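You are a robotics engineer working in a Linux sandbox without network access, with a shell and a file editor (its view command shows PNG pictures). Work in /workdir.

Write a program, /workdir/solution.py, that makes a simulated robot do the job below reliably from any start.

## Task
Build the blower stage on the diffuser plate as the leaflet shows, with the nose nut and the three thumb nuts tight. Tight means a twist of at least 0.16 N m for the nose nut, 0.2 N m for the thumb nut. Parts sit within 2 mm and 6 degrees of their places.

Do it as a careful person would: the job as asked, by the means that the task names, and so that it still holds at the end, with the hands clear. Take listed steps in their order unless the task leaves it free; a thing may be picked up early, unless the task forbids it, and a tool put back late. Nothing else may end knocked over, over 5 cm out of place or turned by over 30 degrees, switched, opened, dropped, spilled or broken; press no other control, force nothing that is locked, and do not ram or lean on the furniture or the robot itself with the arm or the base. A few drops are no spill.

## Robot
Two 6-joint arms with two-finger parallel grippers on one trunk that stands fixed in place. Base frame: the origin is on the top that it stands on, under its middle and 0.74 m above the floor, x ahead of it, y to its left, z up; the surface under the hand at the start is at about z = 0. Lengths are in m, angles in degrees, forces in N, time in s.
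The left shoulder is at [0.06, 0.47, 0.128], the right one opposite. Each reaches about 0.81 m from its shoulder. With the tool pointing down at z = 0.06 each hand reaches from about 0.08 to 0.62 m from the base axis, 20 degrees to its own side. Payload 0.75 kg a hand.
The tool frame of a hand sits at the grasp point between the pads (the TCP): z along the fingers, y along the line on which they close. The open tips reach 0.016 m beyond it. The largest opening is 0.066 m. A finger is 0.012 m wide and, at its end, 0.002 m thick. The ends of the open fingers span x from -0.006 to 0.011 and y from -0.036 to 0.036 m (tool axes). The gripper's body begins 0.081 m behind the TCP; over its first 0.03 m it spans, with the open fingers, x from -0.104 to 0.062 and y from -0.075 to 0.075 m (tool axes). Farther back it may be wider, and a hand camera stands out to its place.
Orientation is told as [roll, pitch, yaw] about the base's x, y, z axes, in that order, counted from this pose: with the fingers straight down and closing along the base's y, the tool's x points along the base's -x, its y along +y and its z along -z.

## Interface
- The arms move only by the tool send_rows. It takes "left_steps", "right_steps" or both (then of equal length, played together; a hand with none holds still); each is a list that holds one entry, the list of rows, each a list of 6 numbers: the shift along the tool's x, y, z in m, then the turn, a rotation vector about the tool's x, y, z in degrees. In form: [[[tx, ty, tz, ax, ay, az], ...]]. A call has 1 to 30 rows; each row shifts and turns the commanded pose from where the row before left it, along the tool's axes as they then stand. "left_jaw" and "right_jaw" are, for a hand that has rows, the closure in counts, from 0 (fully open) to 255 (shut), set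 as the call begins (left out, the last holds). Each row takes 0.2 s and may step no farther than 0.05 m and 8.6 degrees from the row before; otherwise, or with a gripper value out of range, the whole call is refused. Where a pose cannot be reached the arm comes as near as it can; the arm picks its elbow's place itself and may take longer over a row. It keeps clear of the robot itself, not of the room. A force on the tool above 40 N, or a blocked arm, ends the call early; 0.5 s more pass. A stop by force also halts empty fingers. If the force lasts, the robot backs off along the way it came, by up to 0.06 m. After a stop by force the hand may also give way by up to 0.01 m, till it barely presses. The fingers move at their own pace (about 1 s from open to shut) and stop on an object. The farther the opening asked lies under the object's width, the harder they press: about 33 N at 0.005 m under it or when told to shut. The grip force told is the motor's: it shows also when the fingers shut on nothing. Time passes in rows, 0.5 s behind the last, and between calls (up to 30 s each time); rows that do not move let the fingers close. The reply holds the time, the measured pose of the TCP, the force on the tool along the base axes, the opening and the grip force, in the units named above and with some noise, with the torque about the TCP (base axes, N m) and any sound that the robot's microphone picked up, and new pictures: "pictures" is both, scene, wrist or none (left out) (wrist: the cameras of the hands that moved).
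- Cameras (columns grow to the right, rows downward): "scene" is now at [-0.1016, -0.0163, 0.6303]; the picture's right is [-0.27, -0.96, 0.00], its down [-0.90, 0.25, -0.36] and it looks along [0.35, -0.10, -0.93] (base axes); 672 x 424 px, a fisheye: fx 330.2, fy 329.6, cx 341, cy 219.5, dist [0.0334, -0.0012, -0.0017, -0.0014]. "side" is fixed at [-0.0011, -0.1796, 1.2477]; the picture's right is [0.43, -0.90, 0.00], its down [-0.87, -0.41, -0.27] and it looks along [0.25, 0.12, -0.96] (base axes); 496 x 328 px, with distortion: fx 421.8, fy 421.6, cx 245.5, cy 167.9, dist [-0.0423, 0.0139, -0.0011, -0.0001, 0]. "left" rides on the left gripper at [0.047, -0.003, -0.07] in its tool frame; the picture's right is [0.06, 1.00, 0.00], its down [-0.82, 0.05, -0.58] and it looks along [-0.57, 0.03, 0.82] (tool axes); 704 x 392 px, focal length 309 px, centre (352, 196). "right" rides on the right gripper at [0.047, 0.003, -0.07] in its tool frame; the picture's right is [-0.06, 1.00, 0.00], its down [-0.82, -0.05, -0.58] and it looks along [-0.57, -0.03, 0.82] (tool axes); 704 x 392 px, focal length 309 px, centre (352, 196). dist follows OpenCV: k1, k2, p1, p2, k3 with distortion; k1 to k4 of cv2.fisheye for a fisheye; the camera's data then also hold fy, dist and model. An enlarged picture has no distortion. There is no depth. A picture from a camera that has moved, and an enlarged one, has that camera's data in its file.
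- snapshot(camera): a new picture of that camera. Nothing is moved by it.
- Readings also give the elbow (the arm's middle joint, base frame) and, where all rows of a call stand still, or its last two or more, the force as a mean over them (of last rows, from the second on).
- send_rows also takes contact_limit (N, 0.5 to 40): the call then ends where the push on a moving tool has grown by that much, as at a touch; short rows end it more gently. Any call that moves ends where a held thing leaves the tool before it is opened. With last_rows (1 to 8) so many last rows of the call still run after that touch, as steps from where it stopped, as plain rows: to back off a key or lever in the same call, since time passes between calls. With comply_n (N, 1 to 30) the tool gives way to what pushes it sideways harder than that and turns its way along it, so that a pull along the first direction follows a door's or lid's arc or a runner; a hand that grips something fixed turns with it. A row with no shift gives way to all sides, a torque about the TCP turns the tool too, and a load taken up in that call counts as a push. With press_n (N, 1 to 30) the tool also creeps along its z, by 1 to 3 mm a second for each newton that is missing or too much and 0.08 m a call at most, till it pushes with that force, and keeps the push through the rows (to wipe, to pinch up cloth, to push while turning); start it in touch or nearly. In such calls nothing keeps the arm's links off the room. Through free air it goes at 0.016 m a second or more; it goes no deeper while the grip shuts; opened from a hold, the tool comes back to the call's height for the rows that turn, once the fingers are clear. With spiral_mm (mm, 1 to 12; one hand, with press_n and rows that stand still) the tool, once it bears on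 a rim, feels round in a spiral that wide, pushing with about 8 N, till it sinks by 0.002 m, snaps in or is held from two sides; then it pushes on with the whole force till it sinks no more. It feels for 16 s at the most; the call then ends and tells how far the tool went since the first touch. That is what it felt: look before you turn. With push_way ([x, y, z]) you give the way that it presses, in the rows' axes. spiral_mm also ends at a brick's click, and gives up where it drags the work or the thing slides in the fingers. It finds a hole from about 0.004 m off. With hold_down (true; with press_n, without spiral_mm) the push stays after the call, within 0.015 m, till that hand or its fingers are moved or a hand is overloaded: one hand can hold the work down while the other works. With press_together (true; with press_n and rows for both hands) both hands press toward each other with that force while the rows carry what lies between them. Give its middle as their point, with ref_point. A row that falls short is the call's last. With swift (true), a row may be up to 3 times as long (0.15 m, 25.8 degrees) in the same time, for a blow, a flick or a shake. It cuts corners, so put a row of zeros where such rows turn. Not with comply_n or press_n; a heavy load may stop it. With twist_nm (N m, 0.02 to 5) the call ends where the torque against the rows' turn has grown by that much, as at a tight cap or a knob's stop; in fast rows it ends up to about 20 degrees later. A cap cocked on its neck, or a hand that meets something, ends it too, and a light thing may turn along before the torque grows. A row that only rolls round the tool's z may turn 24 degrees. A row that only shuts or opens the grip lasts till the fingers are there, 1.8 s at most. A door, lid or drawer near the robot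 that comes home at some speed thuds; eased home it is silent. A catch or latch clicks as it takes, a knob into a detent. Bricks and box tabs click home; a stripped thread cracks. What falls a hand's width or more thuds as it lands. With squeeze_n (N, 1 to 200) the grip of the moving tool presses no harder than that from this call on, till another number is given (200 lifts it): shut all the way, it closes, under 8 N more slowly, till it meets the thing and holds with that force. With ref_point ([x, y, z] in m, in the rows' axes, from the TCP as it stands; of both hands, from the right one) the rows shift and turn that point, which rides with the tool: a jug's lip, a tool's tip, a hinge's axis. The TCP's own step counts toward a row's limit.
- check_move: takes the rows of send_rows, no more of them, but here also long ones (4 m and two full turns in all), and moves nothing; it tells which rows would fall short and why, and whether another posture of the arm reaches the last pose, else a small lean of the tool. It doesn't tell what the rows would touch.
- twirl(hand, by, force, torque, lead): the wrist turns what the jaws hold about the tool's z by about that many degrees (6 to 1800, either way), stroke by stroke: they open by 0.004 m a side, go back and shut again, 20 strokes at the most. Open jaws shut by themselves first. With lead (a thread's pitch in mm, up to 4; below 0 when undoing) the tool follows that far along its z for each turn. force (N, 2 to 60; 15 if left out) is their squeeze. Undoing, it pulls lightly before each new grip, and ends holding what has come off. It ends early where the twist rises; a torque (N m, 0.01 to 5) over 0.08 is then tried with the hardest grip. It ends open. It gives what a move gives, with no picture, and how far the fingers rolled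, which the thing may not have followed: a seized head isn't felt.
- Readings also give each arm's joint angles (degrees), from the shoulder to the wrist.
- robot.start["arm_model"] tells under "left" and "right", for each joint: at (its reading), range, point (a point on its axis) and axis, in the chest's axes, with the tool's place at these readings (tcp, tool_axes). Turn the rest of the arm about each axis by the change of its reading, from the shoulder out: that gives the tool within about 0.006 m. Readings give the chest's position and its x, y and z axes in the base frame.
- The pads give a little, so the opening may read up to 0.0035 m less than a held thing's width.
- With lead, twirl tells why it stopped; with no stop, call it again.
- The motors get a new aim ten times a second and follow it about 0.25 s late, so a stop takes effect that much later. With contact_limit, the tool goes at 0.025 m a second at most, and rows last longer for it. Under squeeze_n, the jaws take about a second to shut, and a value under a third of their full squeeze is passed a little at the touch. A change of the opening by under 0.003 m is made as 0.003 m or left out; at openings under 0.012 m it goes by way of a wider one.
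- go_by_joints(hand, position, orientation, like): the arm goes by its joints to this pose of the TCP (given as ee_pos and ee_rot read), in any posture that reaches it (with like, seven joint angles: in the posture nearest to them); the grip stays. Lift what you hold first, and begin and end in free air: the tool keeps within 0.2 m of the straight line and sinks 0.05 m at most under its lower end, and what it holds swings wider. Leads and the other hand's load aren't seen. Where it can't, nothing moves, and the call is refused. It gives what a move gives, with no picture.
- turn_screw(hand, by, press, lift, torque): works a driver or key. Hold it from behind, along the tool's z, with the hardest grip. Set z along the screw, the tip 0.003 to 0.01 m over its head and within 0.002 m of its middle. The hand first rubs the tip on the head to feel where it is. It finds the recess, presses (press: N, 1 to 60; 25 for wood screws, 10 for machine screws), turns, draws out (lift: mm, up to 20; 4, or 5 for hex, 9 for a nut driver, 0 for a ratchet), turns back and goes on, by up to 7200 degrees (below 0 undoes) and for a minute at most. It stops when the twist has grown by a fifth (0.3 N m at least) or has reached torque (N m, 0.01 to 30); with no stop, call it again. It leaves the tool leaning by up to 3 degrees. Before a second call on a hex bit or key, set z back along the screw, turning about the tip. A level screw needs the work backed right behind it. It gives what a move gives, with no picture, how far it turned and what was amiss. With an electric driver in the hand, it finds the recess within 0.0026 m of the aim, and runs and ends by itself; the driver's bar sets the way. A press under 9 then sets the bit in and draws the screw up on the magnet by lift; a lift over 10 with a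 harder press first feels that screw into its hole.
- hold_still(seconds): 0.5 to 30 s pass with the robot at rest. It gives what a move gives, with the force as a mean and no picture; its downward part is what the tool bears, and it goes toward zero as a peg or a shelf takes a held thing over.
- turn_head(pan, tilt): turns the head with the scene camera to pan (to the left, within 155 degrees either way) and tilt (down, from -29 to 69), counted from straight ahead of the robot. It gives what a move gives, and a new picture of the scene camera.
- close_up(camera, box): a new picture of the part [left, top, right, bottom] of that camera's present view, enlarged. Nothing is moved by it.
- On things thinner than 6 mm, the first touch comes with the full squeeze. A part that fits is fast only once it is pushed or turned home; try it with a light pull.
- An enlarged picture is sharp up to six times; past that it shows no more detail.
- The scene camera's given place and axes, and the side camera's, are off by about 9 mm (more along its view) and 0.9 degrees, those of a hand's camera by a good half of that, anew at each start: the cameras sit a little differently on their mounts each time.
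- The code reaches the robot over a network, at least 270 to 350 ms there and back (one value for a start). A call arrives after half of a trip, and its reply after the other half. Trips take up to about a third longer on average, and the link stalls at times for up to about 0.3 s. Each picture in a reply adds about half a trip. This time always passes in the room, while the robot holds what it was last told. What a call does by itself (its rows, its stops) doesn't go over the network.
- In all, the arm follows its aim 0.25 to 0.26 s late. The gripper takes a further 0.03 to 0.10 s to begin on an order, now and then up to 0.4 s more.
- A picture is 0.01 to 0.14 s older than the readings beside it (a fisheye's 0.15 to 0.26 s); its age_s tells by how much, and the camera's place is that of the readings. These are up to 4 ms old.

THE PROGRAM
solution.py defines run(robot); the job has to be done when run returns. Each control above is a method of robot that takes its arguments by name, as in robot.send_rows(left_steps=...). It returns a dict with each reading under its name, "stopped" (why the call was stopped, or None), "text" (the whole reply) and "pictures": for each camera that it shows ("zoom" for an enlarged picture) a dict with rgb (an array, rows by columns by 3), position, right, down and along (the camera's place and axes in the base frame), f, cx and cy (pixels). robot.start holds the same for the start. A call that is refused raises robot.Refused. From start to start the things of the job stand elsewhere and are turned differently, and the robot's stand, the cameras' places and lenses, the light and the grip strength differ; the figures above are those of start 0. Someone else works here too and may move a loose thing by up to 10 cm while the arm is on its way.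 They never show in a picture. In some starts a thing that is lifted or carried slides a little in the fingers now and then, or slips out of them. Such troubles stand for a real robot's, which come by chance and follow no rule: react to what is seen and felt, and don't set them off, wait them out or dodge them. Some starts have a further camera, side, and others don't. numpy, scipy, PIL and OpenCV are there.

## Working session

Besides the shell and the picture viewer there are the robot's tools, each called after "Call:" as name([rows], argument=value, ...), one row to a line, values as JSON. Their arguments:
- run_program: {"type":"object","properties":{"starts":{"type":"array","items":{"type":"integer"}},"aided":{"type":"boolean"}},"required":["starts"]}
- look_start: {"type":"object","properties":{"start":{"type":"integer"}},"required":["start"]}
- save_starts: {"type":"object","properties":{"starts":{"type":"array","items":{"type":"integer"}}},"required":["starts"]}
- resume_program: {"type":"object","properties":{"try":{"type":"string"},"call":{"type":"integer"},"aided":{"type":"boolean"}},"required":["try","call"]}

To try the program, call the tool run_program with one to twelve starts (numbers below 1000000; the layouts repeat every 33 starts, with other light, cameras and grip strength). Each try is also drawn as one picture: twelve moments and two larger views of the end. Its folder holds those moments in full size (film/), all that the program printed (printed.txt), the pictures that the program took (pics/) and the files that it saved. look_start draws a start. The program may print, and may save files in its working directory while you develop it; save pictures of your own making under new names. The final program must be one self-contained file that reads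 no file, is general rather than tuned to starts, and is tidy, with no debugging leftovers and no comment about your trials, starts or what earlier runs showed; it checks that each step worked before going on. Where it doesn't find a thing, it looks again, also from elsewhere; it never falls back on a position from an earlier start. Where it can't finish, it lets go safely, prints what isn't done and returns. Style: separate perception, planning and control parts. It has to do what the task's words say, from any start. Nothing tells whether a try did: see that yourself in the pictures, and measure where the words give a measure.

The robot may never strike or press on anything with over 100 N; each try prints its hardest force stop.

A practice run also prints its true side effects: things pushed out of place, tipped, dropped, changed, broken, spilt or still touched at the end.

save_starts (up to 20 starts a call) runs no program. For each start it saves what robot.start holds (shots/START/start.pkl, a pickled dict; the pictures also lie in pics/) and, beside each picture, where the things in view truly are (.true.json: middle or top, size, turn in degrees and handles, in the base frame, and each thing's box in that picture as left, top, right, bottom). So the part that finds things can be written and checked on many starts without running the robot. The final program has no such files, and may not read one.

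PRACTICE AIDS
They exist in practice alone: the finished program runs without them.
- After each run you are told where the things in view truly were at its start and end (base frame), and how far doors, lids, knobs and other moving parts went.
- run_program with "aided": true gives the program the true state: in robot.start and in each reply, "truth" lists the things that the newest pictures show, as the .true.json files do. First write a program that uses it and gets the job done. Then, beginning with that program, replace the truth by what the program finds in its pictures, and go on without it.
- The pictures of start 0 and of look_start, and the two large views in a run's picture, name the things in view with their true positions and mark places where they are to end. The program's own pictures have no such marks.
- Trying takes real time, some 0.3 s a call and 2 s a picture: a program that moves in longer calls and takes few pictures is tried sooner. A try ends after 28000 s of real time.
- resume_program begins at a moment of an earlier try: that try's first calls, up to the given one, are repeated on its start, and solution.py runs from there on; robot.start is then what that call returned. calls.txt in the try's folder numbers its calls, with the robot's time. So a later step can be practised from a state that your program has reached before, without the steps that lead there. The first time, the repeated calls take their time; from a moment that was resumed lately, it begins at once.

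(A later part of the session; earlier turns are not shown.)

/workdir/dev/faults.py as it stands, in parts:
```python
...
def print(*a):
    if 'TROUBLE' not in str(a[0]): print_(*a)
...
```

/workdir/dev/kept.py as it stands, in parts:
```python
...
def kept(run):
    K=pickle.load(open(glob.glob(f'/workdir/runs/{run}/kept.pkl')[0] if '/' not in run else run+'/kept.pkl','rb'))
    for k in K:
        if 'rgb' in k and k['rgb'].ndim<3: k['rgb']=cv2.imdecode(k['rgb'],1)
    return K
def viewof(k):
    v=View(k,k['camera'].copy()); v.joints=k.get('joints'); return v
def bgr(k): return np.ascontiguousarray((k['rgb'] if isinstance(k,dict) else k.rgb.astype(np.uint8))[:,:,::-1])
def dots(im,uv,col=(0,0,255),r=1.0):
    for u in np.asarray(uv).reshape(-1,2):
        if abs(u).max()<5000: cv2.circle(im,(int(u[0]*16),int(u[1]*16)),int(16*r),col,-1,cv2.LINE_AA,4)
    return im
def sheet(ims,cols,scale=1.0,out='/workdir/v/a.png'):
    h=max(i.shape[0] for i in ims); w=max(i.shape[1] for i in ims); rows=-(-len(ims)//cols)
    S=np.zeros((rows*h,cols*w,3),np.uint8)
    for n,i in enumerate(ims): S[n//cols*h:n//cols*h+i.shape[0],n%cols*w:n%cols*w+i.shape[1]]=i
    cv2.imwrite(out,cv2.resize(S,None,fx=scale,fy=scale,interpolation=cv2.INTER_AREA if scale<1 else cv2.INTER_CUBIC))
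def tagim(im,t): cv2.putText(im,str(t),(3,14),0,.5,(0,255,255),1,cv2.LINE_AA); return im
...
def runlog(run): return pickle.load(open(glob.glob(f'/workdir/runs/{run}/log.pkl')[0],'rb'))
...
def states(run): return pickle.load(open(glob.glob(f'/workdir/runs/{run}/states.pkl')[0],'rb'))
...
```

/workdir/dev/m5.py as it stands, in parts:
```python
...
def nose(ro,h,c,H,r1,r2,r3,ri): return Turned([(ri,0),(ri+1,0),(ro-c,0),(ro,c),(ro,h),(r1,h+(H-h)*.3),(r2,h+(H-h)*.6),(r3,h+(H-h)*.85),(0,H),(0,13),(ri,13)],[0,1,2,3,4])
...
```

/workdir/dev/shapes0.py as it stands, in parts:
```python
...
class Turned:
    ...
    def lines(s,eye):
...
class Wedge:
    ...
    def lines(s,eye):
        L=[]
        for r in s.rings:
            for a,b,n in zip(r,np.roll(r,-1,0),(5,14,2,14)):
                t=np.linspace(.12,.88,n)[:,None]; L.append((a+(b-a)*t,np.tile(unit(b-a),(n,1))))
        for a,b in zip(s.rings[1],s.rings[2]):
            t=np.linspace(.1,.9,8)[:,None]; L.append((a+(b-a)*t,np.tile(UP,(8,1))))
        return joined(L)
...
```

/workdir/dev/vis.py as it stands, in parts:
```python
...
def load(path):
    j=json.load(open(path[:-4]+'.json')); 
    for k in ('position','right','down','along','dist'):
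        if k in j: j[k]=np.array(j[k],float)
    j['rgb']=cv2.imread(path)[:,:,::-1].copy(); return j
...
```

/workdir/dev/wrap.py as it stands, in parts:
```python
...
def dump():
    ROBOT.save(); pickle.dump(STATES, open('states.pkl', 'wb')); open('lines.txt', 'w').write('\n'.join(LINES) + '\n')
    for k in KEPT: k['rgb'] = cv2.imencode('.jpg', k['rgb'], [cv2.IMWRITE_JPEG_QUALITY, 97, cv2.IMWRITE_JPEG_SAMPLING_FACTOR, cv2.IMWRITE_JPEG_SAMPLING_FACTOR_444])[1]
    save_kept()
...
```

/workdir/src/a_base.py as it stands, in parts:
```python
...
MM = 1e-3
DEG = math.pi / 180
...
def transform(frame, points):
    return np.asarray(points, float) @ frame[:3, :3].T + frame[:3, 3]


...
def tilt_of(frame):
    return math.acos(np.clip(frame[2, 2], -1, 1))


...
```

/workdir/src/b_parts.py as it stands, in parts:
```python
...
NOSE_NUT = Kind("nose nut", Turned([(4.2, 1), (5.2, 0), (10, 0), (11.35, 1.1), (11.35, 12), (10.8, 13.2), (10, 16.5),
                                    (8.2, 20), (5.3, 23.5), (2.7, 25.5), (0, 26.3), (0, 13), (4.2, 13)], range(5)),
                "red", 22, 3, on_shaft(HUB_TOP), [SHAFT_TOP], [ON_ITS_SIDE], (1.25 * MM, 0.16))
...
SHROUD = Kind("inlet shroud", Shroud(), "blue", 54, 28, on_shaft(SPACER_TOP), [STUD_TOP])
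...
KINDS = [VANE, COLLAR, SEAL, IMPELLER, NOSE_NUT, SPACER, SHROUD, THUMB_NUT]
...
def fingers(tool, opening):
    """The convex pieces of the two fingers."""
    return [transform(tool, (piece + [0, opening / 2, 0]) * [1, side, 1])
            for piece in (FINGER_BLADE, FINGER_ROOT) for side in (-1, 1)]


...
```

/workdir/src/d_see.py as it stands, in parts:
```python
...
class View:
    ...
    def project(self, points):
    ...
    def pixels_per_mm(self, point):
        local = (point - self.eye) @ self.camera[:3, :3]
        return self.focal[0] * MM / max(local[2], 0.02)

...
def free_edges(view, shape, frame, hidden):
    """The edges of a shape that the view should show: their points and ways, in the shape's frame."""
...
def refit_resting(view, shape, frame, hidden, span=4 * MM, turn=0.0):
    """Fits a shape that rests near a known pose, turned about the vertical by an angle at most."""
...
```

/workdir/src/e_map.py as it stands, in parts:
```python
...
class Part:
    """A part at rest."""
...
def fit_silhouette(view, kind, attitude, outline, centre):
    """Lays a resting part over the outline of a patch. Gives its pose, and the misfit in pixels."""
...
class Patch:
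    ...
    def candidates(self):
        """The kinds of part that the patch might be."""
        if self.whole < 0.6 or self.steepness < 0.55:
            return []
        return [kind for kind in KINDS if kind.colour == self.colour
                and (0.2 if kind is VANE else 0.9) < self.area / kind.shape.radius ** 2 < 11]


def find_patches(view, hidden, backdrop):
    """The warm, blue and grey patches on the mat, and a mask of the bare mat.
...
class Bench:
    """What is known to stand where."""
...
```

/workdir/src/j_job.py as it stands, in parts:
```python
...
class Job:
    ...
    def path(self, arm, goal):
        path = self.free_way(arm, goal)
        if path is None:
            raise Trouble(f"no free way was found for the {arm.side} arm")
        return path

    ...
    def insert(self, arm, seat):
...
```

View /workdir/v/a.png

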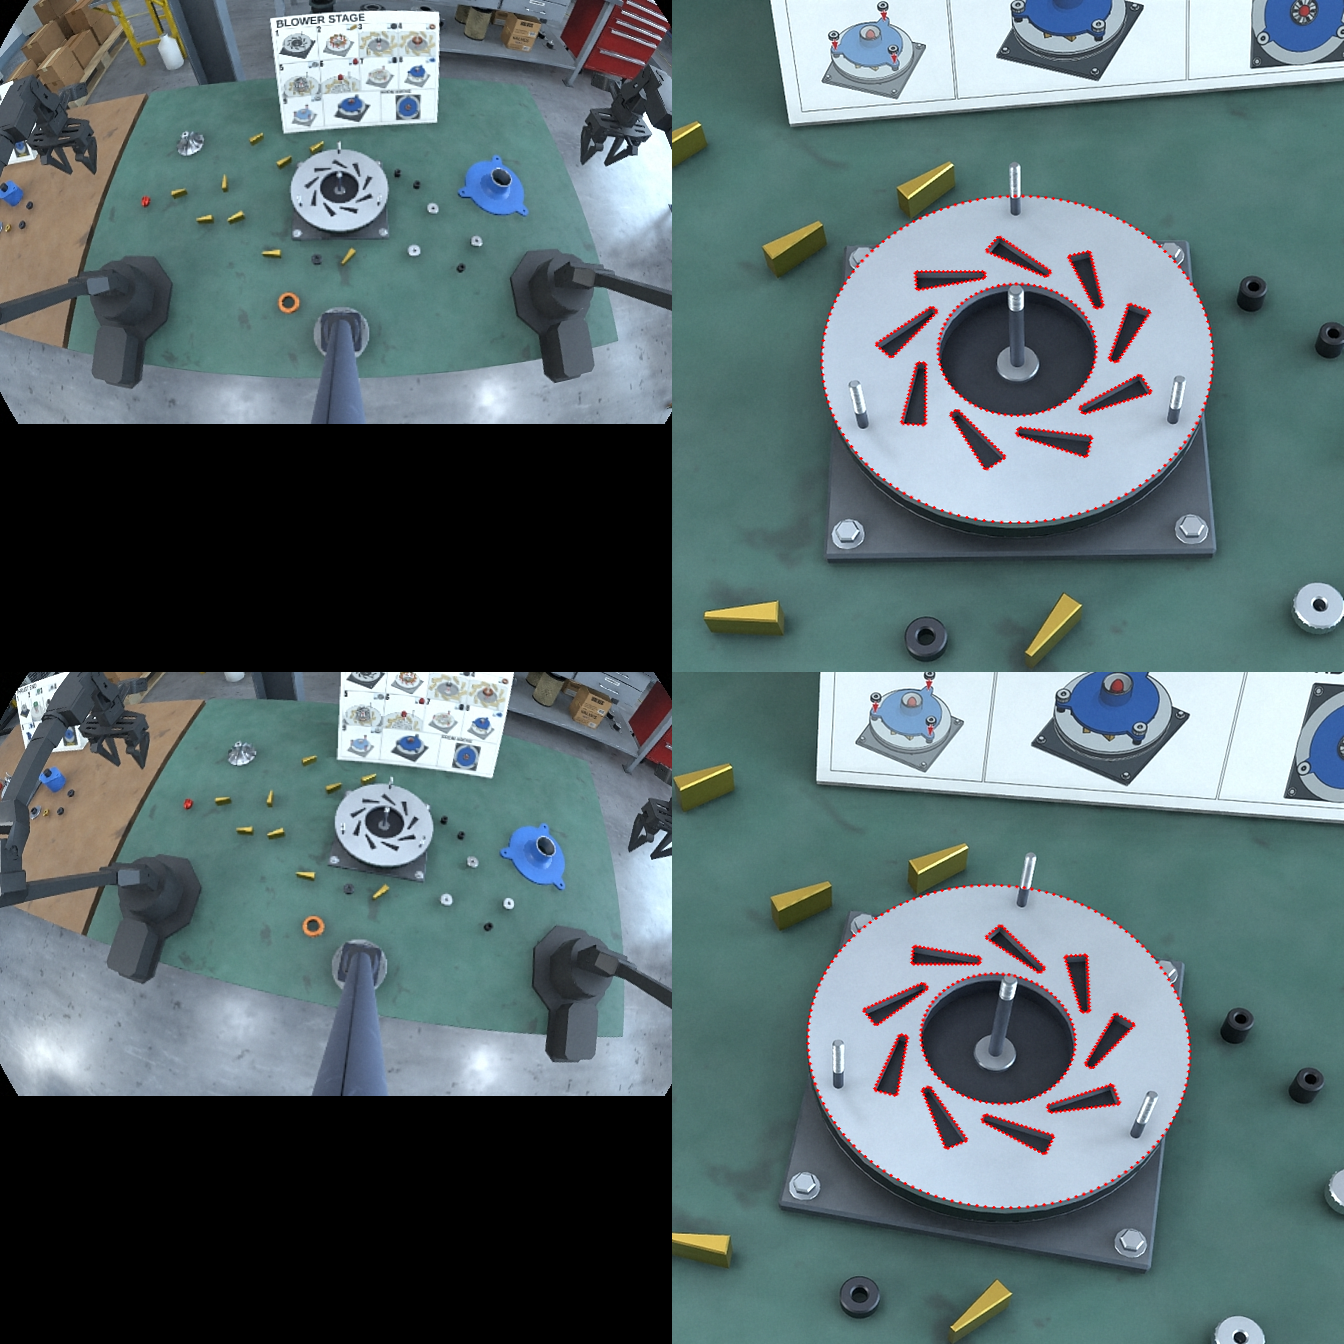

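```bash
cd /workdir && cat > /tmp/t115.py <<'E'
import sys; sys.path.insert(0,'/workdir/dev')
exec(open('/workdir/dev/kept.py').read())
K=kept('043_start115')
ims=[]
for i in [27,89,90,92,94,95,96,98,99,101,117,120]:
    v=viewof(K[i]); im=bgr(v); fs=[f for f in K[i].get('fits',[]) if KINDS[f[1]] is NOSE_NUT]
    print(i,[(t,round(tilt_of(f)/DEG),round(sh,2)) for t,k,f,sh in fs])
    c=np.array([352,196])
    if fs:
        f=max(fs,key=lambda f:f[3]); c=v.project(f[2][:3,3])
    s=max(50,int(22*v.pixels_per_mm(f[2][:3,3]))); z=160/s
    A=np.array([[z,0,160-z*c[0]],[0,z,160-z*c[1]]]); im=cv2.warpAffine(im,A,(320,320),flags=cv2.INTER_CUBIC)
    if fs:
        P,W=free_edges(v,NOSE_NUT.shape,f[2],None); dots(im,v.project(transform(f[2],P))*z+A[:,2],(0,255,255),1)
    ims.append(tagim(im,i))
sheet(ims,4,1)
L=runlog('043_start115')
for n in range(353,366):
    name,k,r=L[n]; print(n,name,{a:(len(b[0]) if 'steps' in a else b) for a,b in k.items()},r.get('left_ee_pos'),r.get('left_ee_rot'),r.get('left_opening'),r.get('left_wrist_force'),r.get('stopped'))
E
python3 /tmp/t115.py | cut -c1-260; cat src/h_ctrl.py
```

```text
27 [('rest', 0, np.float64(0.39)), ('rest', 90, np.float64(0.64))]
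89 [('rest', 90, np.float64(0.71)), ('rest', 90, np.float64(0.72)), ('rest', 90, np.float64(0.33))]
90 [('rest', 0, np.float64(0.41)), ('rest', 90, np.float64(0.39))]
92 [('rest', 0, np.float64(0.47)), ('rest', 90, np.float64(0.36))]
94 [('rest', 0, np.float64(0.44)), ('rest', 0, np.float64(0.46))]
95 [('rest', 0, np.float64(0.34)), ('rest', 0, np.float64(0.39))]
96 [('rest', 0, np.float64(0.46)), ('rest', 0, np.float64(0.64))]
98 [('rest', 0, np.float64(0.46)), ('rest', 0, np.float64(0.36))]
99 [('rest', 0, np.float64(0.4)), ('rest', 0, np.float64(0.39))]
101 [('held', 4, np.float64(0.54))]
117 [('rest', 0, np.float64(0.32)), ('rest', 0, np.float64(0.26))]
120 [('held', 4, np.float64(0.42))]
353 send_rows {'left_steps': 6, 'pictures': 'wrist'} [0.3051, -0.0757, 0.1341] [4.9, -21.1, -66.1] 0.036 [5.0, -12.8, -0.5] None
354 send_rows {'left_steps': 1, 'left_jaw': 100} [0.3039, -0.0754, 0.1351] [4.9, -21.0, -66.1] 0.0401 [3.1, -6.8, -2.2] None
355 send_rows {'left_steps': 19, 'pictures': 'wrist'} [0.0987, 0.2041, 0.063] [-0.6, 25.7, -122.5] 0.0401 [-0.6, -0.7, 4.2] None
356 go_by_joints {'hand': 'left', 'position': [0.09865344431959441, 0.202935096537659, 0.0623187861775065], 'orientation': [-0.3142495146651841, 25.46532347264414, -122.61840661536472], 'like': [91.10060993567012, 7.205133236653646, 0.0, 118.61140183132322, -1
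357 send_rows {'left_steps': 4} [0.1044, 0.2153, 0.0318] [-0.9, 25.8, -124.5] 0.0401 [-1.2, -1.5, 3.8] None
358 send_rows {'left_steps': 1} [0.1044, 0.2139, 0.0306] [-0.6, 25.3, -124.4] 0.0401 [0.4, 2.0, -0.8] None
359 send_rows {'left_steps': 1} [0.1041, 0.2118, 0.03] [-0.3, 24.7, -124.3] 0.0401 [0.2, -1.4, -0.6] None
360 send_rows {'left_steps': 1} [0.1041, 0.2122, 0.0283] [-0.5, 25.0, -124.4] 0.0401 [-0.4, 1.1, 2.6] None
361 send_rows {'left_steps': 1, 'left_jaw': 255} [0.1039, 0.212, 0.0268] [-0.6, 25.1, -124.5] 0.0 [0.5, 4.0, 1.1] None
362 send_rows {'left_steps': 1, 'left_jaw': 216} [0.1039, 0.212, 0.0268] [-0.6, 25.1, -124.5] 0.01 [-0.4, 1.4, 1.9] None
363 send_rows {'left_steps': 4} [0.0959, 0.1949, 0.0696] [-0.3, 24.9, -124.2] 0.01 [0.0, -0.8, -4.3] None
364 send_rows {'left_steps': 1, 'left_jaw': 100} [0.0949, 0.194, 0.0706] [-0.2, 24.7, -124.3] 0.0399 [1.0, -1.9, -3.9] None
365 send_rows {'left_steps': 8, 'pictures': 'wrist'} [0.0942, 0.1936, 0.0595] [-1.0, 36.4, -124.1] 0.0399 [-0.6, -0.3, 3.2] None

# ======================================================================================
# Control: one arm, moved by its joints and corrected by its readings.
# ======================================================================================

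ROW_SHIFT, ROW_TURN = 0.045, 8.0 * DEG
SHOULDER, WRIST = [1], [3, 4, 5]
SHOULDER_STIFFNESS = 300.0
OUTWARD_CREEP = 0.6 * MM


def trail(joints, ways):
    """How far the soft joints stand from their command after moving these ways (-1, 0 or 1)."""
    wrist = arm_frames(joints)[1]
    reach, forearm = math.hypot(wrist[0], wrist[1]), math.sin(joints[1] + joints[2])
    sag = np.array([0, 2.7 * reach, 0.48 * forearm, 0, 0, 0])
    friction = np.array([0.15, 0.15 + 2.0 * reach, 0.7, 0.22, 0.22, 0.22])
    return np.radians(sag - ways * friction)


class Arm:
    """Moves one arm. Poses that go in and out are true poses in the plate's frame."""

    def __init__(self, robot, side):
        self.robot, self.side = robot, side
        start = robot.start
        self.signs = np.array([-1, 1, 1, -1, 1, -1]) if side == "left" else np.ones(6)
        self.shoulder = pose(None, np.add(start["chest position"], start["arm_model"][side]["point"][1]))
        self.model = ArmModel(side, self.shoulder)
        self.parking = backward(tool_down([0.19, 0.03 if side == "left" else -0.03, 0.12], 0))
        self.mounts = []
        self._note(start)
        self.aim = forward(self.joints)

    def _note(self, reply):
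        angles = Rotation.from_euler("xyz", reply[self.side + "_ee_rot"], degrees=True)
        told = pose(angles.as_matrix() @ FINGERS_DOWN, reply[self.side + "_ee_pos"])
        joints = backward(inverse(self.shoulder) @ told)
        if joints is None:
            joints = np.radians(np.delete(reply[self.side + "_joint angles"], 2)) * self.signs
        self.joints, self.opening, self.reply = joints, reply[self.side + "_opening"], reply
        if self.side in reply.get("pictures", {}):
            seat = inverse(told) @ told_camera(reply["pictures"][self.side])
            self.mounts.append(step_between(self.model.rough_mount, seat))

    @property
    def tool(self):
        return self.model.tool(self.joints)

    def anchor(self, joints):
        """Sets the command to a known posture. Tells whether the robot took it."""
        told = self.shoulder @ forward(joints)
        angles = Rotation.from_matrix(told[:3, :3] @ FINGERS_DOWN).as_euler("xyz", degrees=True)
        try:
            self._note(self.robot.go_by_joints(hand=self.side, position=told[:3, 3].tolist(),
                                               orientation=angles.tolist(),
                                               like=np.insert(np.degrees(joints * self.signs), 2, 0).tolist()))
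        except self.robot.Refused:
            return False
        self.aim = forward(self.joints if self.reply["stopped"] else joints)
        return not self.reply["stopped"]

    def affirm(self):
        """Sets the command anew to what it is meant to be, since it drifts in long moves."""
        self.anchor(backward(self.aim))

    def _send(self, rows, **options):
        """Sends rows. A call that ends early leaves the command unknown, so it is then set anew."""
        try:
            self._note(self.robot.send_rows(**{self.side + "_steps": [rows]}, **options))
            reason = self.reply["stopped"] or ("it fell short" if "out of reach" in self.reply["text"] else None)
        except self.robot.Refused as refusal:
            reason = str(refusal)
        if reason:
            self._note(self.robot.hold_still(seconds=0.5))
            self.aim = forward(self.joints)
            any(self.anchor(backed(self.model, self.resting(), rise)) for rise in (0, 0.004, 0.015))
            raise Trouble(f"the {self.side} arm was stopped: {reason}")

    def command(self, commands, rest=2, pictures=None, **options):
        """Sends joint commands, one a row, and rows that stand still after them."""
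        rows = []
        for joints in commands:
            goal = forward(joints)
            while True:
                step = step_between(self.aim, goal)
                pieces = math.ceil(max(np.linalg.norm(step[:3]) / ROW_SHIFT,
                                       np.linalg.norm(step[3:]) / ROW_TURN, 1))
                row = np.r_[(step[:3] / pieces).round(4), (step[3:] / pieces / DEG).round(2)]
                self.aim = nudged(self.aim, np.r_[row[:3], row[3:] * DEG])
                rows.append(row.tolist())
                if pieces == 1:
                    break
        rows += [[0.0] * 6] * rest
        while rows:
            chunk, rows = rows[:30], rows[30:]
            self._send(chunk, **options, **({"pictures": pictures} if pictures and not rows else {}))

    def follow(self, waypoints, pace=0.04, pause=True, **options):
        """Goes through joint waypoints, at so many metres a row, leading the joints by their trail."""
        commands, here = [], self.joints
        lead = here - backward(self.aim)
        for there in waypoints:
            commands += commands[-1:] if pause else []
            step = step_between(forward(here), forward(there))
            count = math.ceil(max(np.linalg.norm(step[:3]) / pace, abs(there - here).max() / (7 * DEG), 1))
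            before = here
            for row in range(1, count + 1):
                joints = blend(here, there, row / count)
                moving = abs(joints - before) > 0.03 * DEG / count
                lead = np.where(moving, trail(joints, np.sign(joints - before)), lead)
                commands.append(joints - lead)
                before = joints
            here = there
        self.command(commands, **options)

    def can_follow(self, waypoints):
        """Whether the robot would let the arm go through these joint waypoints."""
        stops = [self.joints, *waypoints]
        poses = [self.aim] + [forward(blend(a, b, (k + 1) / (28 // len(waypoints))))
                              for a, b in zip(stops, stops[1:]) for k in range(28 // len(waypoints))]
        rows = [(step_between(a, b) / [1, 1, 1, DEG, DEG, DEG]).tolist() for a, b in zip(poses, poses[1:])]
        return "fall short" not in self.robot.check_move(**{self.side + "_steps": [rows]})["text"]

    def reach(self, tool):
        joints = self.model.joints(tool)
        if joints is None:
            raise Trouble(f"a pose is out of the {self.side} arm's reach")
        return joints

    def lever(self):
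        """How far the tool stands out from the shoulder."""
        return np.linalg.norm(forward(self.joints)[:2, 3])

    def resting(self):
        """The command at which no joint is driven against its friction."""
        return self.joints - trail(self.joints, np.zeros(6))

    def relax(self):
        self.command([self.resting()], rest=0)

    def solve(self, held, goal, free):
        """Changes the free joints so as to bring a held frame to the goal's place and heading."""
        def miss(joints):
            frame = self.model.tool(joints) @ held
            turn = rotvec(frame[:3, :3] @ goal[:3, :3].T)[2]
            return np.r_[frame[:3, 3] - goal[:3, 3], turn * 20 * MM][[2] if free == SHOULDER else slice(4)]

        joints = self.joints.copy()
        for _ in range(3):
            errors = miss(joints)
            slopes = np.stack([(miss(joints + step) - errors) / 1e-5 for step in np.eye(6)[free] * 1e-5], 1)
            joints[free] -= np.linalg.lstsq(slopes, errors, rcond=None)[0]
        return joints

    def line_up(self, held, goal, tolerance):
        """Trims the wrist till the shoulder alone would bring a held frame to the goal."""
        limits = np.array([1, 1, 4]) * tolerance / HAND
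        command, lead = self.resting(), np.full(3, 0.12 * DEG)
        for _ in range(12):
            before = self.joints[3:]
            errors = self.solve(held, goal, SHOULDER + WRIST)[3:] - before
            off = abs(errors) > limits
            if not off.any():
                return
            if abs(errors).max() > 8 * DEG:
                raise Trouble(f"the {self.side} arm is not where it was sent")
            command[3:] = before + off * (errors + np.sign(errors) * lead)
            self.command([command], rest=0)
            lead = np.where(off & (abs(self.joints[3:] - before) < 0.1 * DEG), lead + 0.08 * DEG, 0.12 * DEG)

    def sink(self, held, height, slack, force):
        """Lowers a held frame by the shoulder alone, to within some slack of a height or till it bears a force.

        Gives the height reached.
        """
        command, overdrive = self.resting(), -np.inf
        limit = force * self.lever() / SHOULDER_STIFFNESS
        for attempt in range(12):
            frame = self.tool @ held
            if frame[2, 3] < height + slack or overdrive > limit:
                break
            edge = trail(self.joints, np.ones(6))[1]
            wanted = self.solve(held, raised(frame, height - frame[2, 3]), SHOULDER)[1] - edge
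            first = command.copy()
            first[1] = max(command[1], self.joints[1] - edge)
            command[1] = wanted if attempt == 0 else first[1] + np.clip(wanted - first[1], 0.17 * DEG, 0.35 * DEG)
            count = max(1, math.ceil((command[1] - first[1]) / (0.65 * DEG)))
            self.command([first + (command - first) * (row + 1) / count for row in range(count)], rest=0)
            overdrive = command[1] - (self.joints[1] - edge)
        return (self.tool @ held)[2, 3]

    def spiral(self, held, goal):
        """Circles a held frame round the goal by the wrist, ever closer, while the shoulder keeps up its push."""
        command = backward(self.aim)
        level = raised(goal, (self.tool @ held)[2, 3] - goal[2, 3])
        command[3:5] = self.solve(held, level, SHOULDER + WRIST)[3:5]
        radii = np.radians([0.5, *np.linspace(0.9, 0.3, 27), 0])
        self.command([command + np.r_[0, 0, 0, radius * heading(38 * DEG * row)] for row, radius in enumerate(radii)],
                     rest=0)

    def holds_fast(self):
        """Tells by a light pull whether what the fingers hold is fast."""
        self.relax()
        height, command = self.tool[2, 3], self.resting()
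        command[1] = self.joints[1] - trail(self.joints, -np.ones(6))[1] - 8 * self.lever() / SHOULDER_STIFFNESS
        self.command([command], rest=1)
        rise = self.tool[2, 3] - height
        self.relax()
        return rise < 0.9 * MM

    def slide(self, goal, pace=0.015, **options):
        """Moves the tool along a straight line."""
        start = self.tool
        step = step_between(start, goal)
        count = max(1, math.ceil(np.linalg.norm(step[:3]) / 0.03))
        self.follow([self.reach(nudged(start, step * (k + 1) / count)) for k in range(count)], pace, False, **options)

    def _closure(self, opening):
        return {self.side + "_jaw": round(255 * (1 - np.clip(opening / FULL_OPENING, 0, 1)))}

    def jaws(self, opening, **options):
        self.command([], rest=1, **self._closure(opening), **options)

    def open_wide(self):
        if self.opening < FULL_OPENING - 3 * MM:
            self.jaws(FULL_OPENING)

    def roll(self, opening, angle, pace=22 * DEG, **options):
        """Sets the fingers, and then turns the last joint alone to an angle."""
        turn = angle - backward(self.aim)[5]
        count = max(1, math.ceil(abs(turn) / pace))
        row = round(turn / count / DEG, 2)
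        self.aim = self.aim @ pose(rot_z(row * count * DEG))
        self._send([[0.0] * 6] + [[0.0] * 5 + [row]] * count, **self._closure(opening), **options)

    @property
    def twist(self):
        """The torque with which the hand is turning something clockwise."""
        return -np.dot(self.reply[self.side + "_ft_torque"], forward(self.joints)[:3, 2])

    def view(self, box):
        """An enlarged picture of a part of the hand camera's view."""
        return self._view(self.robot.close_up(camera=self.side, box=[int(b) for b in box])["pictures"]["zoom"])

    def last_view(self):
        """The picture that came with the last move."""
        return self._view(self.reply["pictures"][self.side])

    def _view(self, picture):
        seat = nudged(self.model.rough_mount, np.mean(self.mounts, 0))
        joints = backward(inverse(self.shoulder) @ told_camera(picture) @ inverse(seat))
        view = View(picture, self.model.camera(self.joints if joints is None else joints))
        view.joints = self.joints if joints is None else joints
        return view
```

View /workdir/v/a.png

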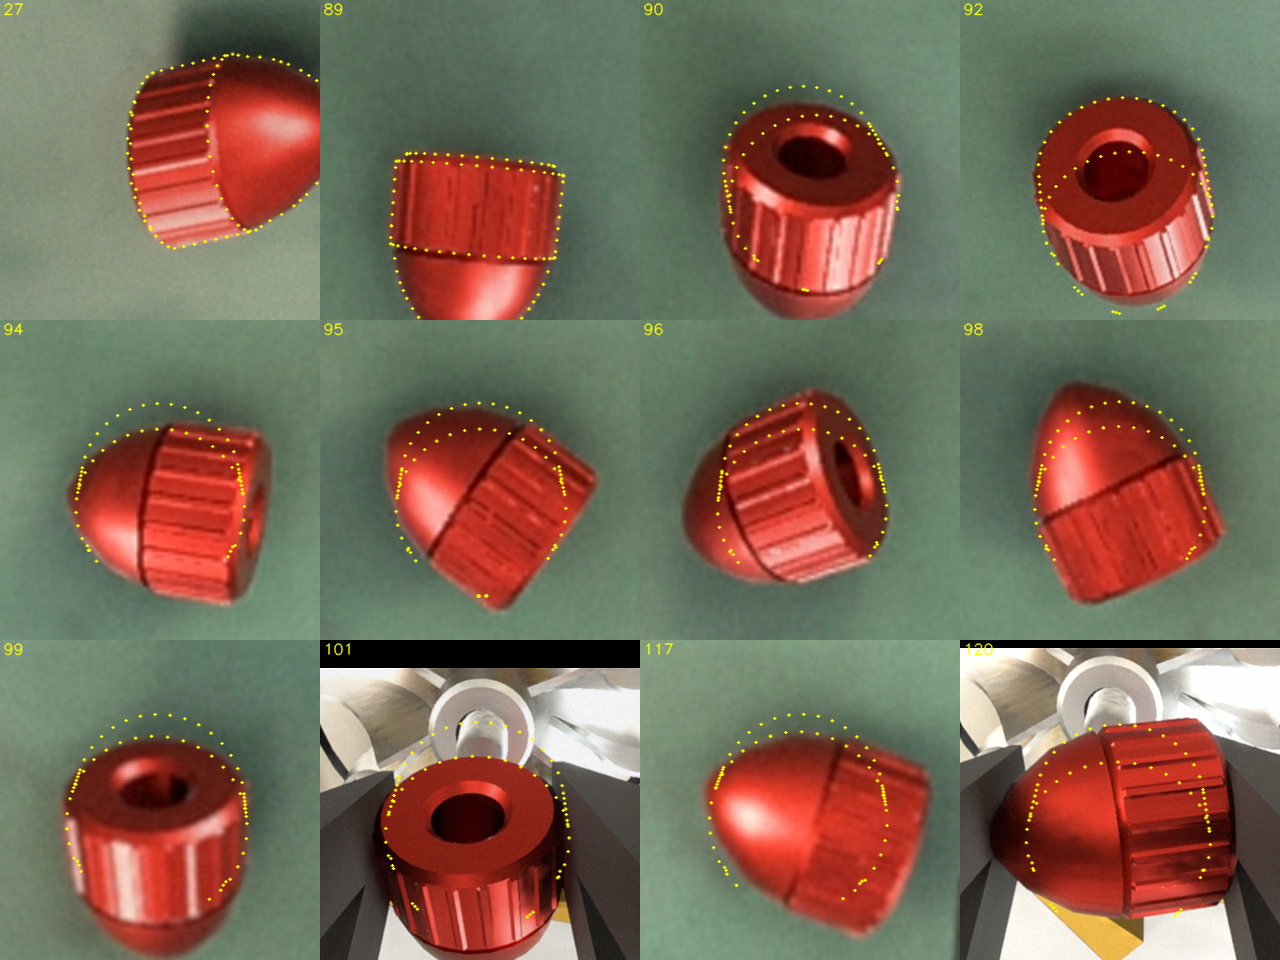

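```bash
cd /workdir
cat > /tmp/ext.py <<'E'
import sys,os; sys.path.insert(0,'/workdir/dev')
exec(open('/workdir/dev/kept.py').read())
out=[];sh=[];mats=[]
for d in sorted(glob.glob('/workdir/runs/0[34][02368]_start*')):
    run=os.path.basename(d)
    if run[:3] not in('036','038','042','043') or not os.path.exists(d+'/kept.pkl'): continue
    K=pickle.load(open(d+'/kept.pkl','rb')); St=states(run)
    if not St: continue
    txt=open(d+'/lines.txt').read()
    clean=not any('TROUBLE' in l and 'nose' in l for l in txt.splitlines())
    stood=[i for i,(t,S) in enumerate(St) if t=='nose nut']
    for i,k in enumerate(K):
        fs=k.get('fits',[])
        S=St[max(0,min(k['state'],len(St))-1)][1]
        base=dict(run=run,i=i,k=k,S={a:S[a] for a in('base','mat','leaflet','seated')})
        if any(KINDS[f[1]] is NOSE_NUT and f[0]=='rest' and f[2][2,3]<.03 for f in fs) and (clean or run=='043_start115'):
            truth='lying' if run=='043_start115' or not stood or k['state']<=stood[0]+1 else 'upright'
            out.append(dict(base,truth=truth))
        if any(KINDS[f[1]] is SHROUD for f in fs): sh.append(base)
        if i in (2,9,12,20,40,60): mats.append(base)
pickle.dump(out,open('/tmp/nose.pkl','wb')); pickle.dump(sh,open('/tmp/shroud.pkl','wb')); pickle.dump(mats,open('/tmp/mats.pkl','wb'))
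print(len(out),len(sh),len(mats))
for truth in('lying','upright'):
    print(truth,sorted(round(float(max(f[3] for f in o['k']['fits'] if KINDS[f[1]] is NOSE_NUT)),2) for o in out if o['truth']==truth and o['run']!='043_start115'))
E
python3 /tmp/ext.py; cat src/g_plan.py | sed -n 1,444p | grep -n "^def \|^class \|    def "; sed -n '/^def holds/,/^class Move/p' src/g_plan.py
```

```text
163 224 276
lying [0.52, 0.54, 0.54, 0.54, 0.55, 0.56, 0.58, 0.6, 0.61, 0.61, 0.61, 0.61, 0.62, 0.62, 0.63, 0.63, 0.64, 0.65, 0.65, 0.66, 0.66, 0.66, 0.67, 0.67, 0.67, 0.67, 0.67, 0.68, 0.68, 0.68, 0.68, 0.68, 0.69, 0.69, 0.69, 0.7, 0.7, 0.7, 0.71, 0.71, 0.72, 0.72, 0.72, 0.73, 0.73, 0.73, 0.73, 0.73, 0.74, 0.74, 0.74, 0.75, 0.75, 0.76, 0.76, 0.76, 0.77, 0.77, 0.77, 0.77, 0.77, 0.77, 0.78, 0.78, 0.78, 0.78, 0.79, 0.79, 0.8, 0.8, 0.8, 0.8, 0.81, 0.81, 0.82, 0.83, 0.84, 0.84, 0.84, 0.85, 0.85, 0.85, 0.87, 0.87, 0.87, 0.87, 0.88, 0.9, 0.91, 0.91]
upright [0.44, 0.49, 0.5, 0.5, 0.51, 0.52, 0.52, 0.52, 0.52, 0.53, 0.54, 0.54, 0.54, 0.55, 0.56, 0.57, 0.57, 0.58, 0.58, 0.58, 0.6, 0.61, 0.61, 0.61, 0.62, 0.62, 0.62, 0.62, 0.63, 0.64, 0.64, 0.65, 0.66, 0.67, 0.67, 0.67, 0.67, 0.67, 0.67, 0.68, 0.68, 0.69, 0.69, 0.7, 0.71, 0.72, 0.74, 0.74, 0.76, 0.76, 0.76, 0.77, 0.77, 0.77, 0.78, 0.79, 0.82, 0.85, 0.87]
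7:class Relief:
14:    def __init__(self, bench, without=None):
26:    def height(self, points, margin):
30:    def gap(self, points, margin):
34:    def in_sight(self, points, eye, margin):
39:    def admits(self, tool, opening, margin):
45:def bearing(model, point):
50:def comfortable(joints):
56:def backed(model, joints, rise):
64:def moved(model, joints, shift):
75:def above(model, joints, rise):
79:def withdrawn(model, joints, distance):
84:def between(first, second, pace=0.015):
90:def find_path(relief, model, start, goal, opening, load=None):
97:    def free(joints):
102:    def lifted(joints, height):
105:    def drawn_in(joints, height):
109:    def swung_ahead(joints, _):
123:def looking_at(model, point, distance, turn, lean, row=-0.3):
132:def in_free_air(relief, model, joints, room):
139:def postures_round(relief, model, point, count):
151:class Survey:
154:    def __init__(self, bench, models, hint, phase):
166:    def postures(self, model, phase):
174:    def shown(self, camera, tool):
183:    def note(self, view, tool, clear):
190:    def next_look(self, busy):
207:def holds(kind, frame):
221:def pinch_of(kind):
226:def grasp(kind, frame, spin, lean):
239:def stance_at(model, kind, place):
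252:def coaxial(kind):
257:def fit_hand(relief, tool, width, nudges=()):
274:def nudges_for(kind, width):
284:def bite(tool, lump):
291:class Move:
294:    def __init__(self, cost, side, part, hold, lean, goal, put):
301:class Planner:
306:    def __init__(self, bench, models, shunned):
310:    def effort(self, side, relief, tool, width, rise=0.0, nudges=()):
327:    def efforts(self, kind, frame, relief, rise=0.0, cornered=False):
333:    def take_efforts(self, part):
338:    def seat_efforts(self, kind, seat):
346:    def carry(self, part, take, goal, put):
356:    def stand_up(self, part, take, goal, put):
366:    def lay_down(self, part, take, goal, put):
373:    def spots(self, kind):
390:    def plan(self, kind):
401:    def stages(self, kind, spot, takes, seats):
420:    def retrieval(self, lump):
430:    def unloading(self, side, kind, held):
def holds(kind, frame):
    """The hand's headings at which a resting part may be held, its width at each, and its order of symmetry."""
    if kind.rough:
        return [(spin, 2 * abs(kind.shape.hull @ heading(spin + 90 * DEG)).max())
                for spin in np.radians(range(0, 360, 18))], 1
    if is_lying(frame):
        return [(spin * DEG, kind.width) for spin in (0, 180)], 1
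    if kind is VANE:
        return [(spin * DEG, kind.width if spin % 180 else 10 * MM) for spin in (0, 90, 180, 270)], 1
    if kind is SHROUD:
        return [(spin * DEG, kind.width) for spin in range(30, 360, 60)], 3
    return [(spin * DEG, kind.width) for spin in range(0, 360, 30)], 12


def pinch_of(kind):
    """Where the fingertips hold a kind of part. A nut is held on the axis about which the hand rolls."""
    return np.array([2.0 if kind.thread else 3.8, 0, 13]) * MM


def grasp(kind, frame, spin, lean):
    """The tool pose in which the fingertips hold a resting part."""
    if is_upright(frame):
        yaw, height = yaw_of(frame), kind.tips + (2.5 + 3 * abs(math.sin(lean))) * MM
    elif is_lying(frame):
        yaw, height = math.atan2(frame[1, 2], frame[0, 2]), max(8 * MM, kind.tips + 4 * MM * bool(kind.thread))
    else:
        yaw, height = yaw_of(frame), kind.shape.height - 6 * MM
    tool = tool_down(np.zeros(3), yaw + spin, lean)
    tool = shifted(tool, transform(frame, UP * height) - tool[:3, :3] @ pinch_of(kind))
    return raised(tool, max(0, 1.5 * MM - transform(tool, FINGER_BLADE[:4])[:, 2].min()))


def stance_at(model, kind, place):
    """The tool pose that holds a nut at a place: with a whole stroke ahead of it, and leant as its reach needs."""
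    top, choices = pose(None, [*place[:2], kind.entries[0] + 3 * MM]), []
    for lean in np.arange(0, -9, -0.5):
        joints = model.joints(grasp(kind, top, bearing(model, place), lean * DEG))
        if comfortable(joints) and joints[2] > 24 * DEG:
            choices.append(((lean / 3) ** 2 + (max(0, 42 - joints[2] / DEG) / 10) ** 2, np.r_[joints[:5], -STROKE]))
    if not choices:
        raise Trouble(f"the {kind.name}'s seat is out of reach")
    attitude = model.tool(min(choices, key=lambda choice: choice[0])[1])[:3, :3]
    return pose(attitude, place - attitude @ coaxial(kind)[:3, 3])


def coaxial(kind):
    """How a nut sits in a hand that is in line with it."""
    return inverse(grasp(kind, np.eye(4), 0, 0))


def fit_hand(relief, tool, width, nudges=()):
    """Fits the open hand round a part: with room, else tightly, else shifted by one of the nudges.

    Gives the tool's pose, the opening and the cost of this, or None.
    """
    ways = [(tool, 18 * MM, Relief.ROOMY, 0), (tool, 8 * MM, Relief.TIGHT, 2)]
    sideways = unit(tool[:3, 0] * [1, 1, 0])
    ways += sorted(((shifted(tool, sideways * shift + UP * lift), play * MM, Relief.TIGHT,
                     AWKWARD + 8 - play + 0.6 * lift / MM) for play in (8, 5) for shift, lift in nudges),
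                   key=lambda way: way[3])
    for tool, play, margin, cost in ways:
        opening = round(min(width + play, FULL_OPENING), 3)
        if relief.admits(tool, opening, margin):
            return tool, opening, cost
    return None


def nudges_for(kind, width):
    """How far the fingers may stand off a part's middle and above their usual height, to get it out of a corner."""
    spare = (kind.shape.height - kind.tips) / MM
    if kind.rough:
        shifts, lifts = (0, 3.5, -3.5, 7, -7), np.arange(0, max(spare - 4, 2), 1.5)
    else:
        shifts, lifts = (0, 3.5, -3.5) if width == kind.width else (0, 6, -6, 12, -12), (0, 4.5) if spare > 9 else (0,)
    return [(shift * MM, lift * MM) for lift in lifts for shift in shifts]


def bite(tool, lump):
    """How many points of a lump the worse placed of the two pads would bear on."""
    x, y, z = (transform(inverse(raised(tool, -DIP)) @ lump.frame, lump.kind.shape.cloud) - TIPS).T
    sides = y[(abs(x) < 5 * MM) & (z < -0.5 * MM)]
    return min((side > side.max(initial=0) - 1.5 * MM).sum() for side in (sides, -sides))


class Move:
```

```bash
cd /workdir && cat > /tmp/nose1.py <<'E'
import sys,os,time; sys.path.insert(0,'/workdir/dev')
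exec(open('/workdir/dev/kept.py').read())
D=pickle.load(open('/tmp/nose.pkl','rb'))
def setup(o):
    k=dict(o['k']); k['rgb']=cv2.imdecode(k['rgb'],1); v=viewof(k); S=o['S']
    B=Bench(S['base'],S['mat'],S['leaflet']); B.seated=[Part(KINDS[a],f) for a,f,d in S['seated']]
    hand=fingers(k['tool'],k['opening']); hidden,back=B.hidden(v,hand)
    P,_=find_patches(v,hidden,back); P=[p for p in P if p.colour=='red' and p.candidates()]
    return v,B,hidden,(max(P,key=lambda p:p.area) if P else None)
if __name__=='__main__':
  for o in D:
    v,B,hidden,p=setup(o)
    if p is None: print(o['run'],o['i'],o['truth'],'no patch'); continue
    r=[]
    for att in NOSE_NUT.attitudes:
        frame,mis=fit_silhouette(v,NOSE_NUT,att,p.outline,p.centre)
        fit=refit_resting(v,NOSE_NUT.shape,frame,hidden,9*MM,5*DEG); r+=[mis,fit.share]
    m=(r[1]-.1*r[0])-(r[3]-.1*r[2]); m=m if o['truth']=='upright' else -m
    if m<.2 or o['run']=='043_start115': print(o['run'],o['i'],o['truth'],'up',np.round(r[:2],2),'ly',np.round(r[2:],2),'margin',round(m,2),'whole',round(p.whole,2),'steep',round(p.steepness,2),'det',round(p.detail,1))
E
time python3 /tmp/nose1.py
```

```text
036_start50 104 lying up [1.63 0.46] ly [0.32 0.48] margin 0.15 whole 1.0 steep 0.99 det 2.6
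036_start50 106 upright up [1.48 0.38] ly [0.41 0.62] margin -0.35 whole 1.0 steep 1.0 det 2.7
036_start52 112 upright up [0.76 0.51] ly [1.41 0.39] margin 0.18 whole 1.0 steep 0.93 det 2.3
036_start53 100 upright up [1.48 0.54] ly [0.33 0.85] margin -0.43 whole 1.0 steep 1.0 det 2.5
036_start55 92 upright up [1.47 0.65] ly [0.33 0.87] margin -0.33 whole 1.0 steep 1.0 det 2.3
036_start56 95 upright up [1.5  0.54] ly [0.32 0.76] margin -0.34 whole 1.0 steep 1.0 det 2.5
038_start59 92 upright up [1.47 0.57] ly [0.37 0.76] margin -0.3 whole 1.0 steep 1.0 det 2.5
038_start61 92 upright up [1.48 0.43] ly [0.38 0.55] margin -0.23 whole 1.0 steep 1.0 det 2.5
038_start79 36 lying up [1.64 0.47] ly [0.38 0.51] margin 0.16 whole 1.0 steep 0.76 det 4.0
042_start67 123 upright up [1.56 0.43] ly [0.37 0.74] margin -0.43 whole 1.0 steep 1.0 det 2.3
042_start70 90 upright up [1.48 0.46] ly [0.33 0.69] margin -0.35 whole 1.0 steep 1.0 det 2.4
042_start71 90 upright up [1.49 0.41] ly [0.43 0.46] margin -0.16 whole 1.0 steep 1.0 det 2.6
042_start74 20 lying up [1.5  0.55] ly [0.35 0.63] margin 0.2 whole 0.81 steep 0.62 det 3.7
042_start74 94 upright up [1.45 0.49] ly [0.39 0.62] margin -0.24 whole 1.0 steep 1.0 det 2.4
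043_start115 27 lying up [1.56 0.35] ly [0.4  0.61] margin 0.38 whole 1.0 steep 0.72 det 3.9
043_start115 89 lying up [1.5  0.43] ly [0.34 0.7 ] margin 0.38 whole 1.0 steep 1.0 det 2.3
043_start115 90 lying up [1.19 0.39] ly [0.72 0.38] margin 0.03 whole 1.0 steep 0.89 det 2.3
043_start115 92 lying up [0.99 0.5 ] ly [1.08 0.38] margin -0.13 whole 1.0 steep 0.76 det 4.0
043_start115 94 lying up [1.44 0.43] ly [0.61 0.54] margin 0.2 whole 1.0 steep 0.93 det 2.3
043_start115 95 lying up [1.52 0.32] ly [0.95 0.4 ] margin 0.14 whole 1.0 steep 0.93 det 2.3
043_start115 96 lying up [1.32 0.57] ly [0.74 0.41] margin -0.1 whole 1.0 steep 0.93 det 2.3
043_start115 97 lying up [1.32 0.57] ly [0.78 0.44] margin -0.08 whole 1.0 steep 0.93 det 2.3
043_start115 98 lying up [1.6  0.38] ly [0.79 0.4 ] margin 0.11 whole 1.0 steep 0.94 det 2.3
043_start115 99 lying up [1.37 0.44] ly [0.7  0.34] margin -0.04 whole 1.0 steep 0.94 det 2.4
043_start115 117 lying up [1.5  0.38] ly [0.35 0.59] margin 0.32 whole 1.0 steep 0.96 det 2.4
043_start115 118 lying up [1.47 0.47] ly [0.43 0.56] margin 0.2 whole 1.0 steep 0.95 det 2.4
043_start115 132 lying up [1.55 0.34] ly [0.37 0.48] margin 0.25 whole 1.0 steep 0.94 det 2.4
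043_start115 133 lying up [1.7  0.31] ly [0.35 0.49] margin 0.31 whole 1.0 steep 0.95 det 2.4
043_start116 86 lying up [1.49 0.67] ly [0.3  0.62] margin 0.07 whole 1.0 steep 0.94 det 2.4
043_start116 88 upright up [1.49 0.41] ly [0.37 0.71] margin -0.42 whole 1.0 steep 1.0 det 2.4
043_start119 88 upright up [1.47 0.51] ly [0.37 0.7 ] margin -0.3 whole 1.0 steep 1.0 det 2.6
043_start121 98 upright up [1.49 0.49] ly [0.37 0.72] margin -0.35 whole 1.0 steep 1.0 det 2.6
043_start122 88 upright up [1.49 0.51] ly [0.34 0.69] margin -0.29 whole 1.0 steep 1.0 det 2.4
043_start124 94 upright up [1.54 0.49] ly [0.38 0.82] margin -0.45 whole 1.0 steep 1.0 det 2.7
real	0m19.788s
user	0m19.929s
sys	0m0.364s
```

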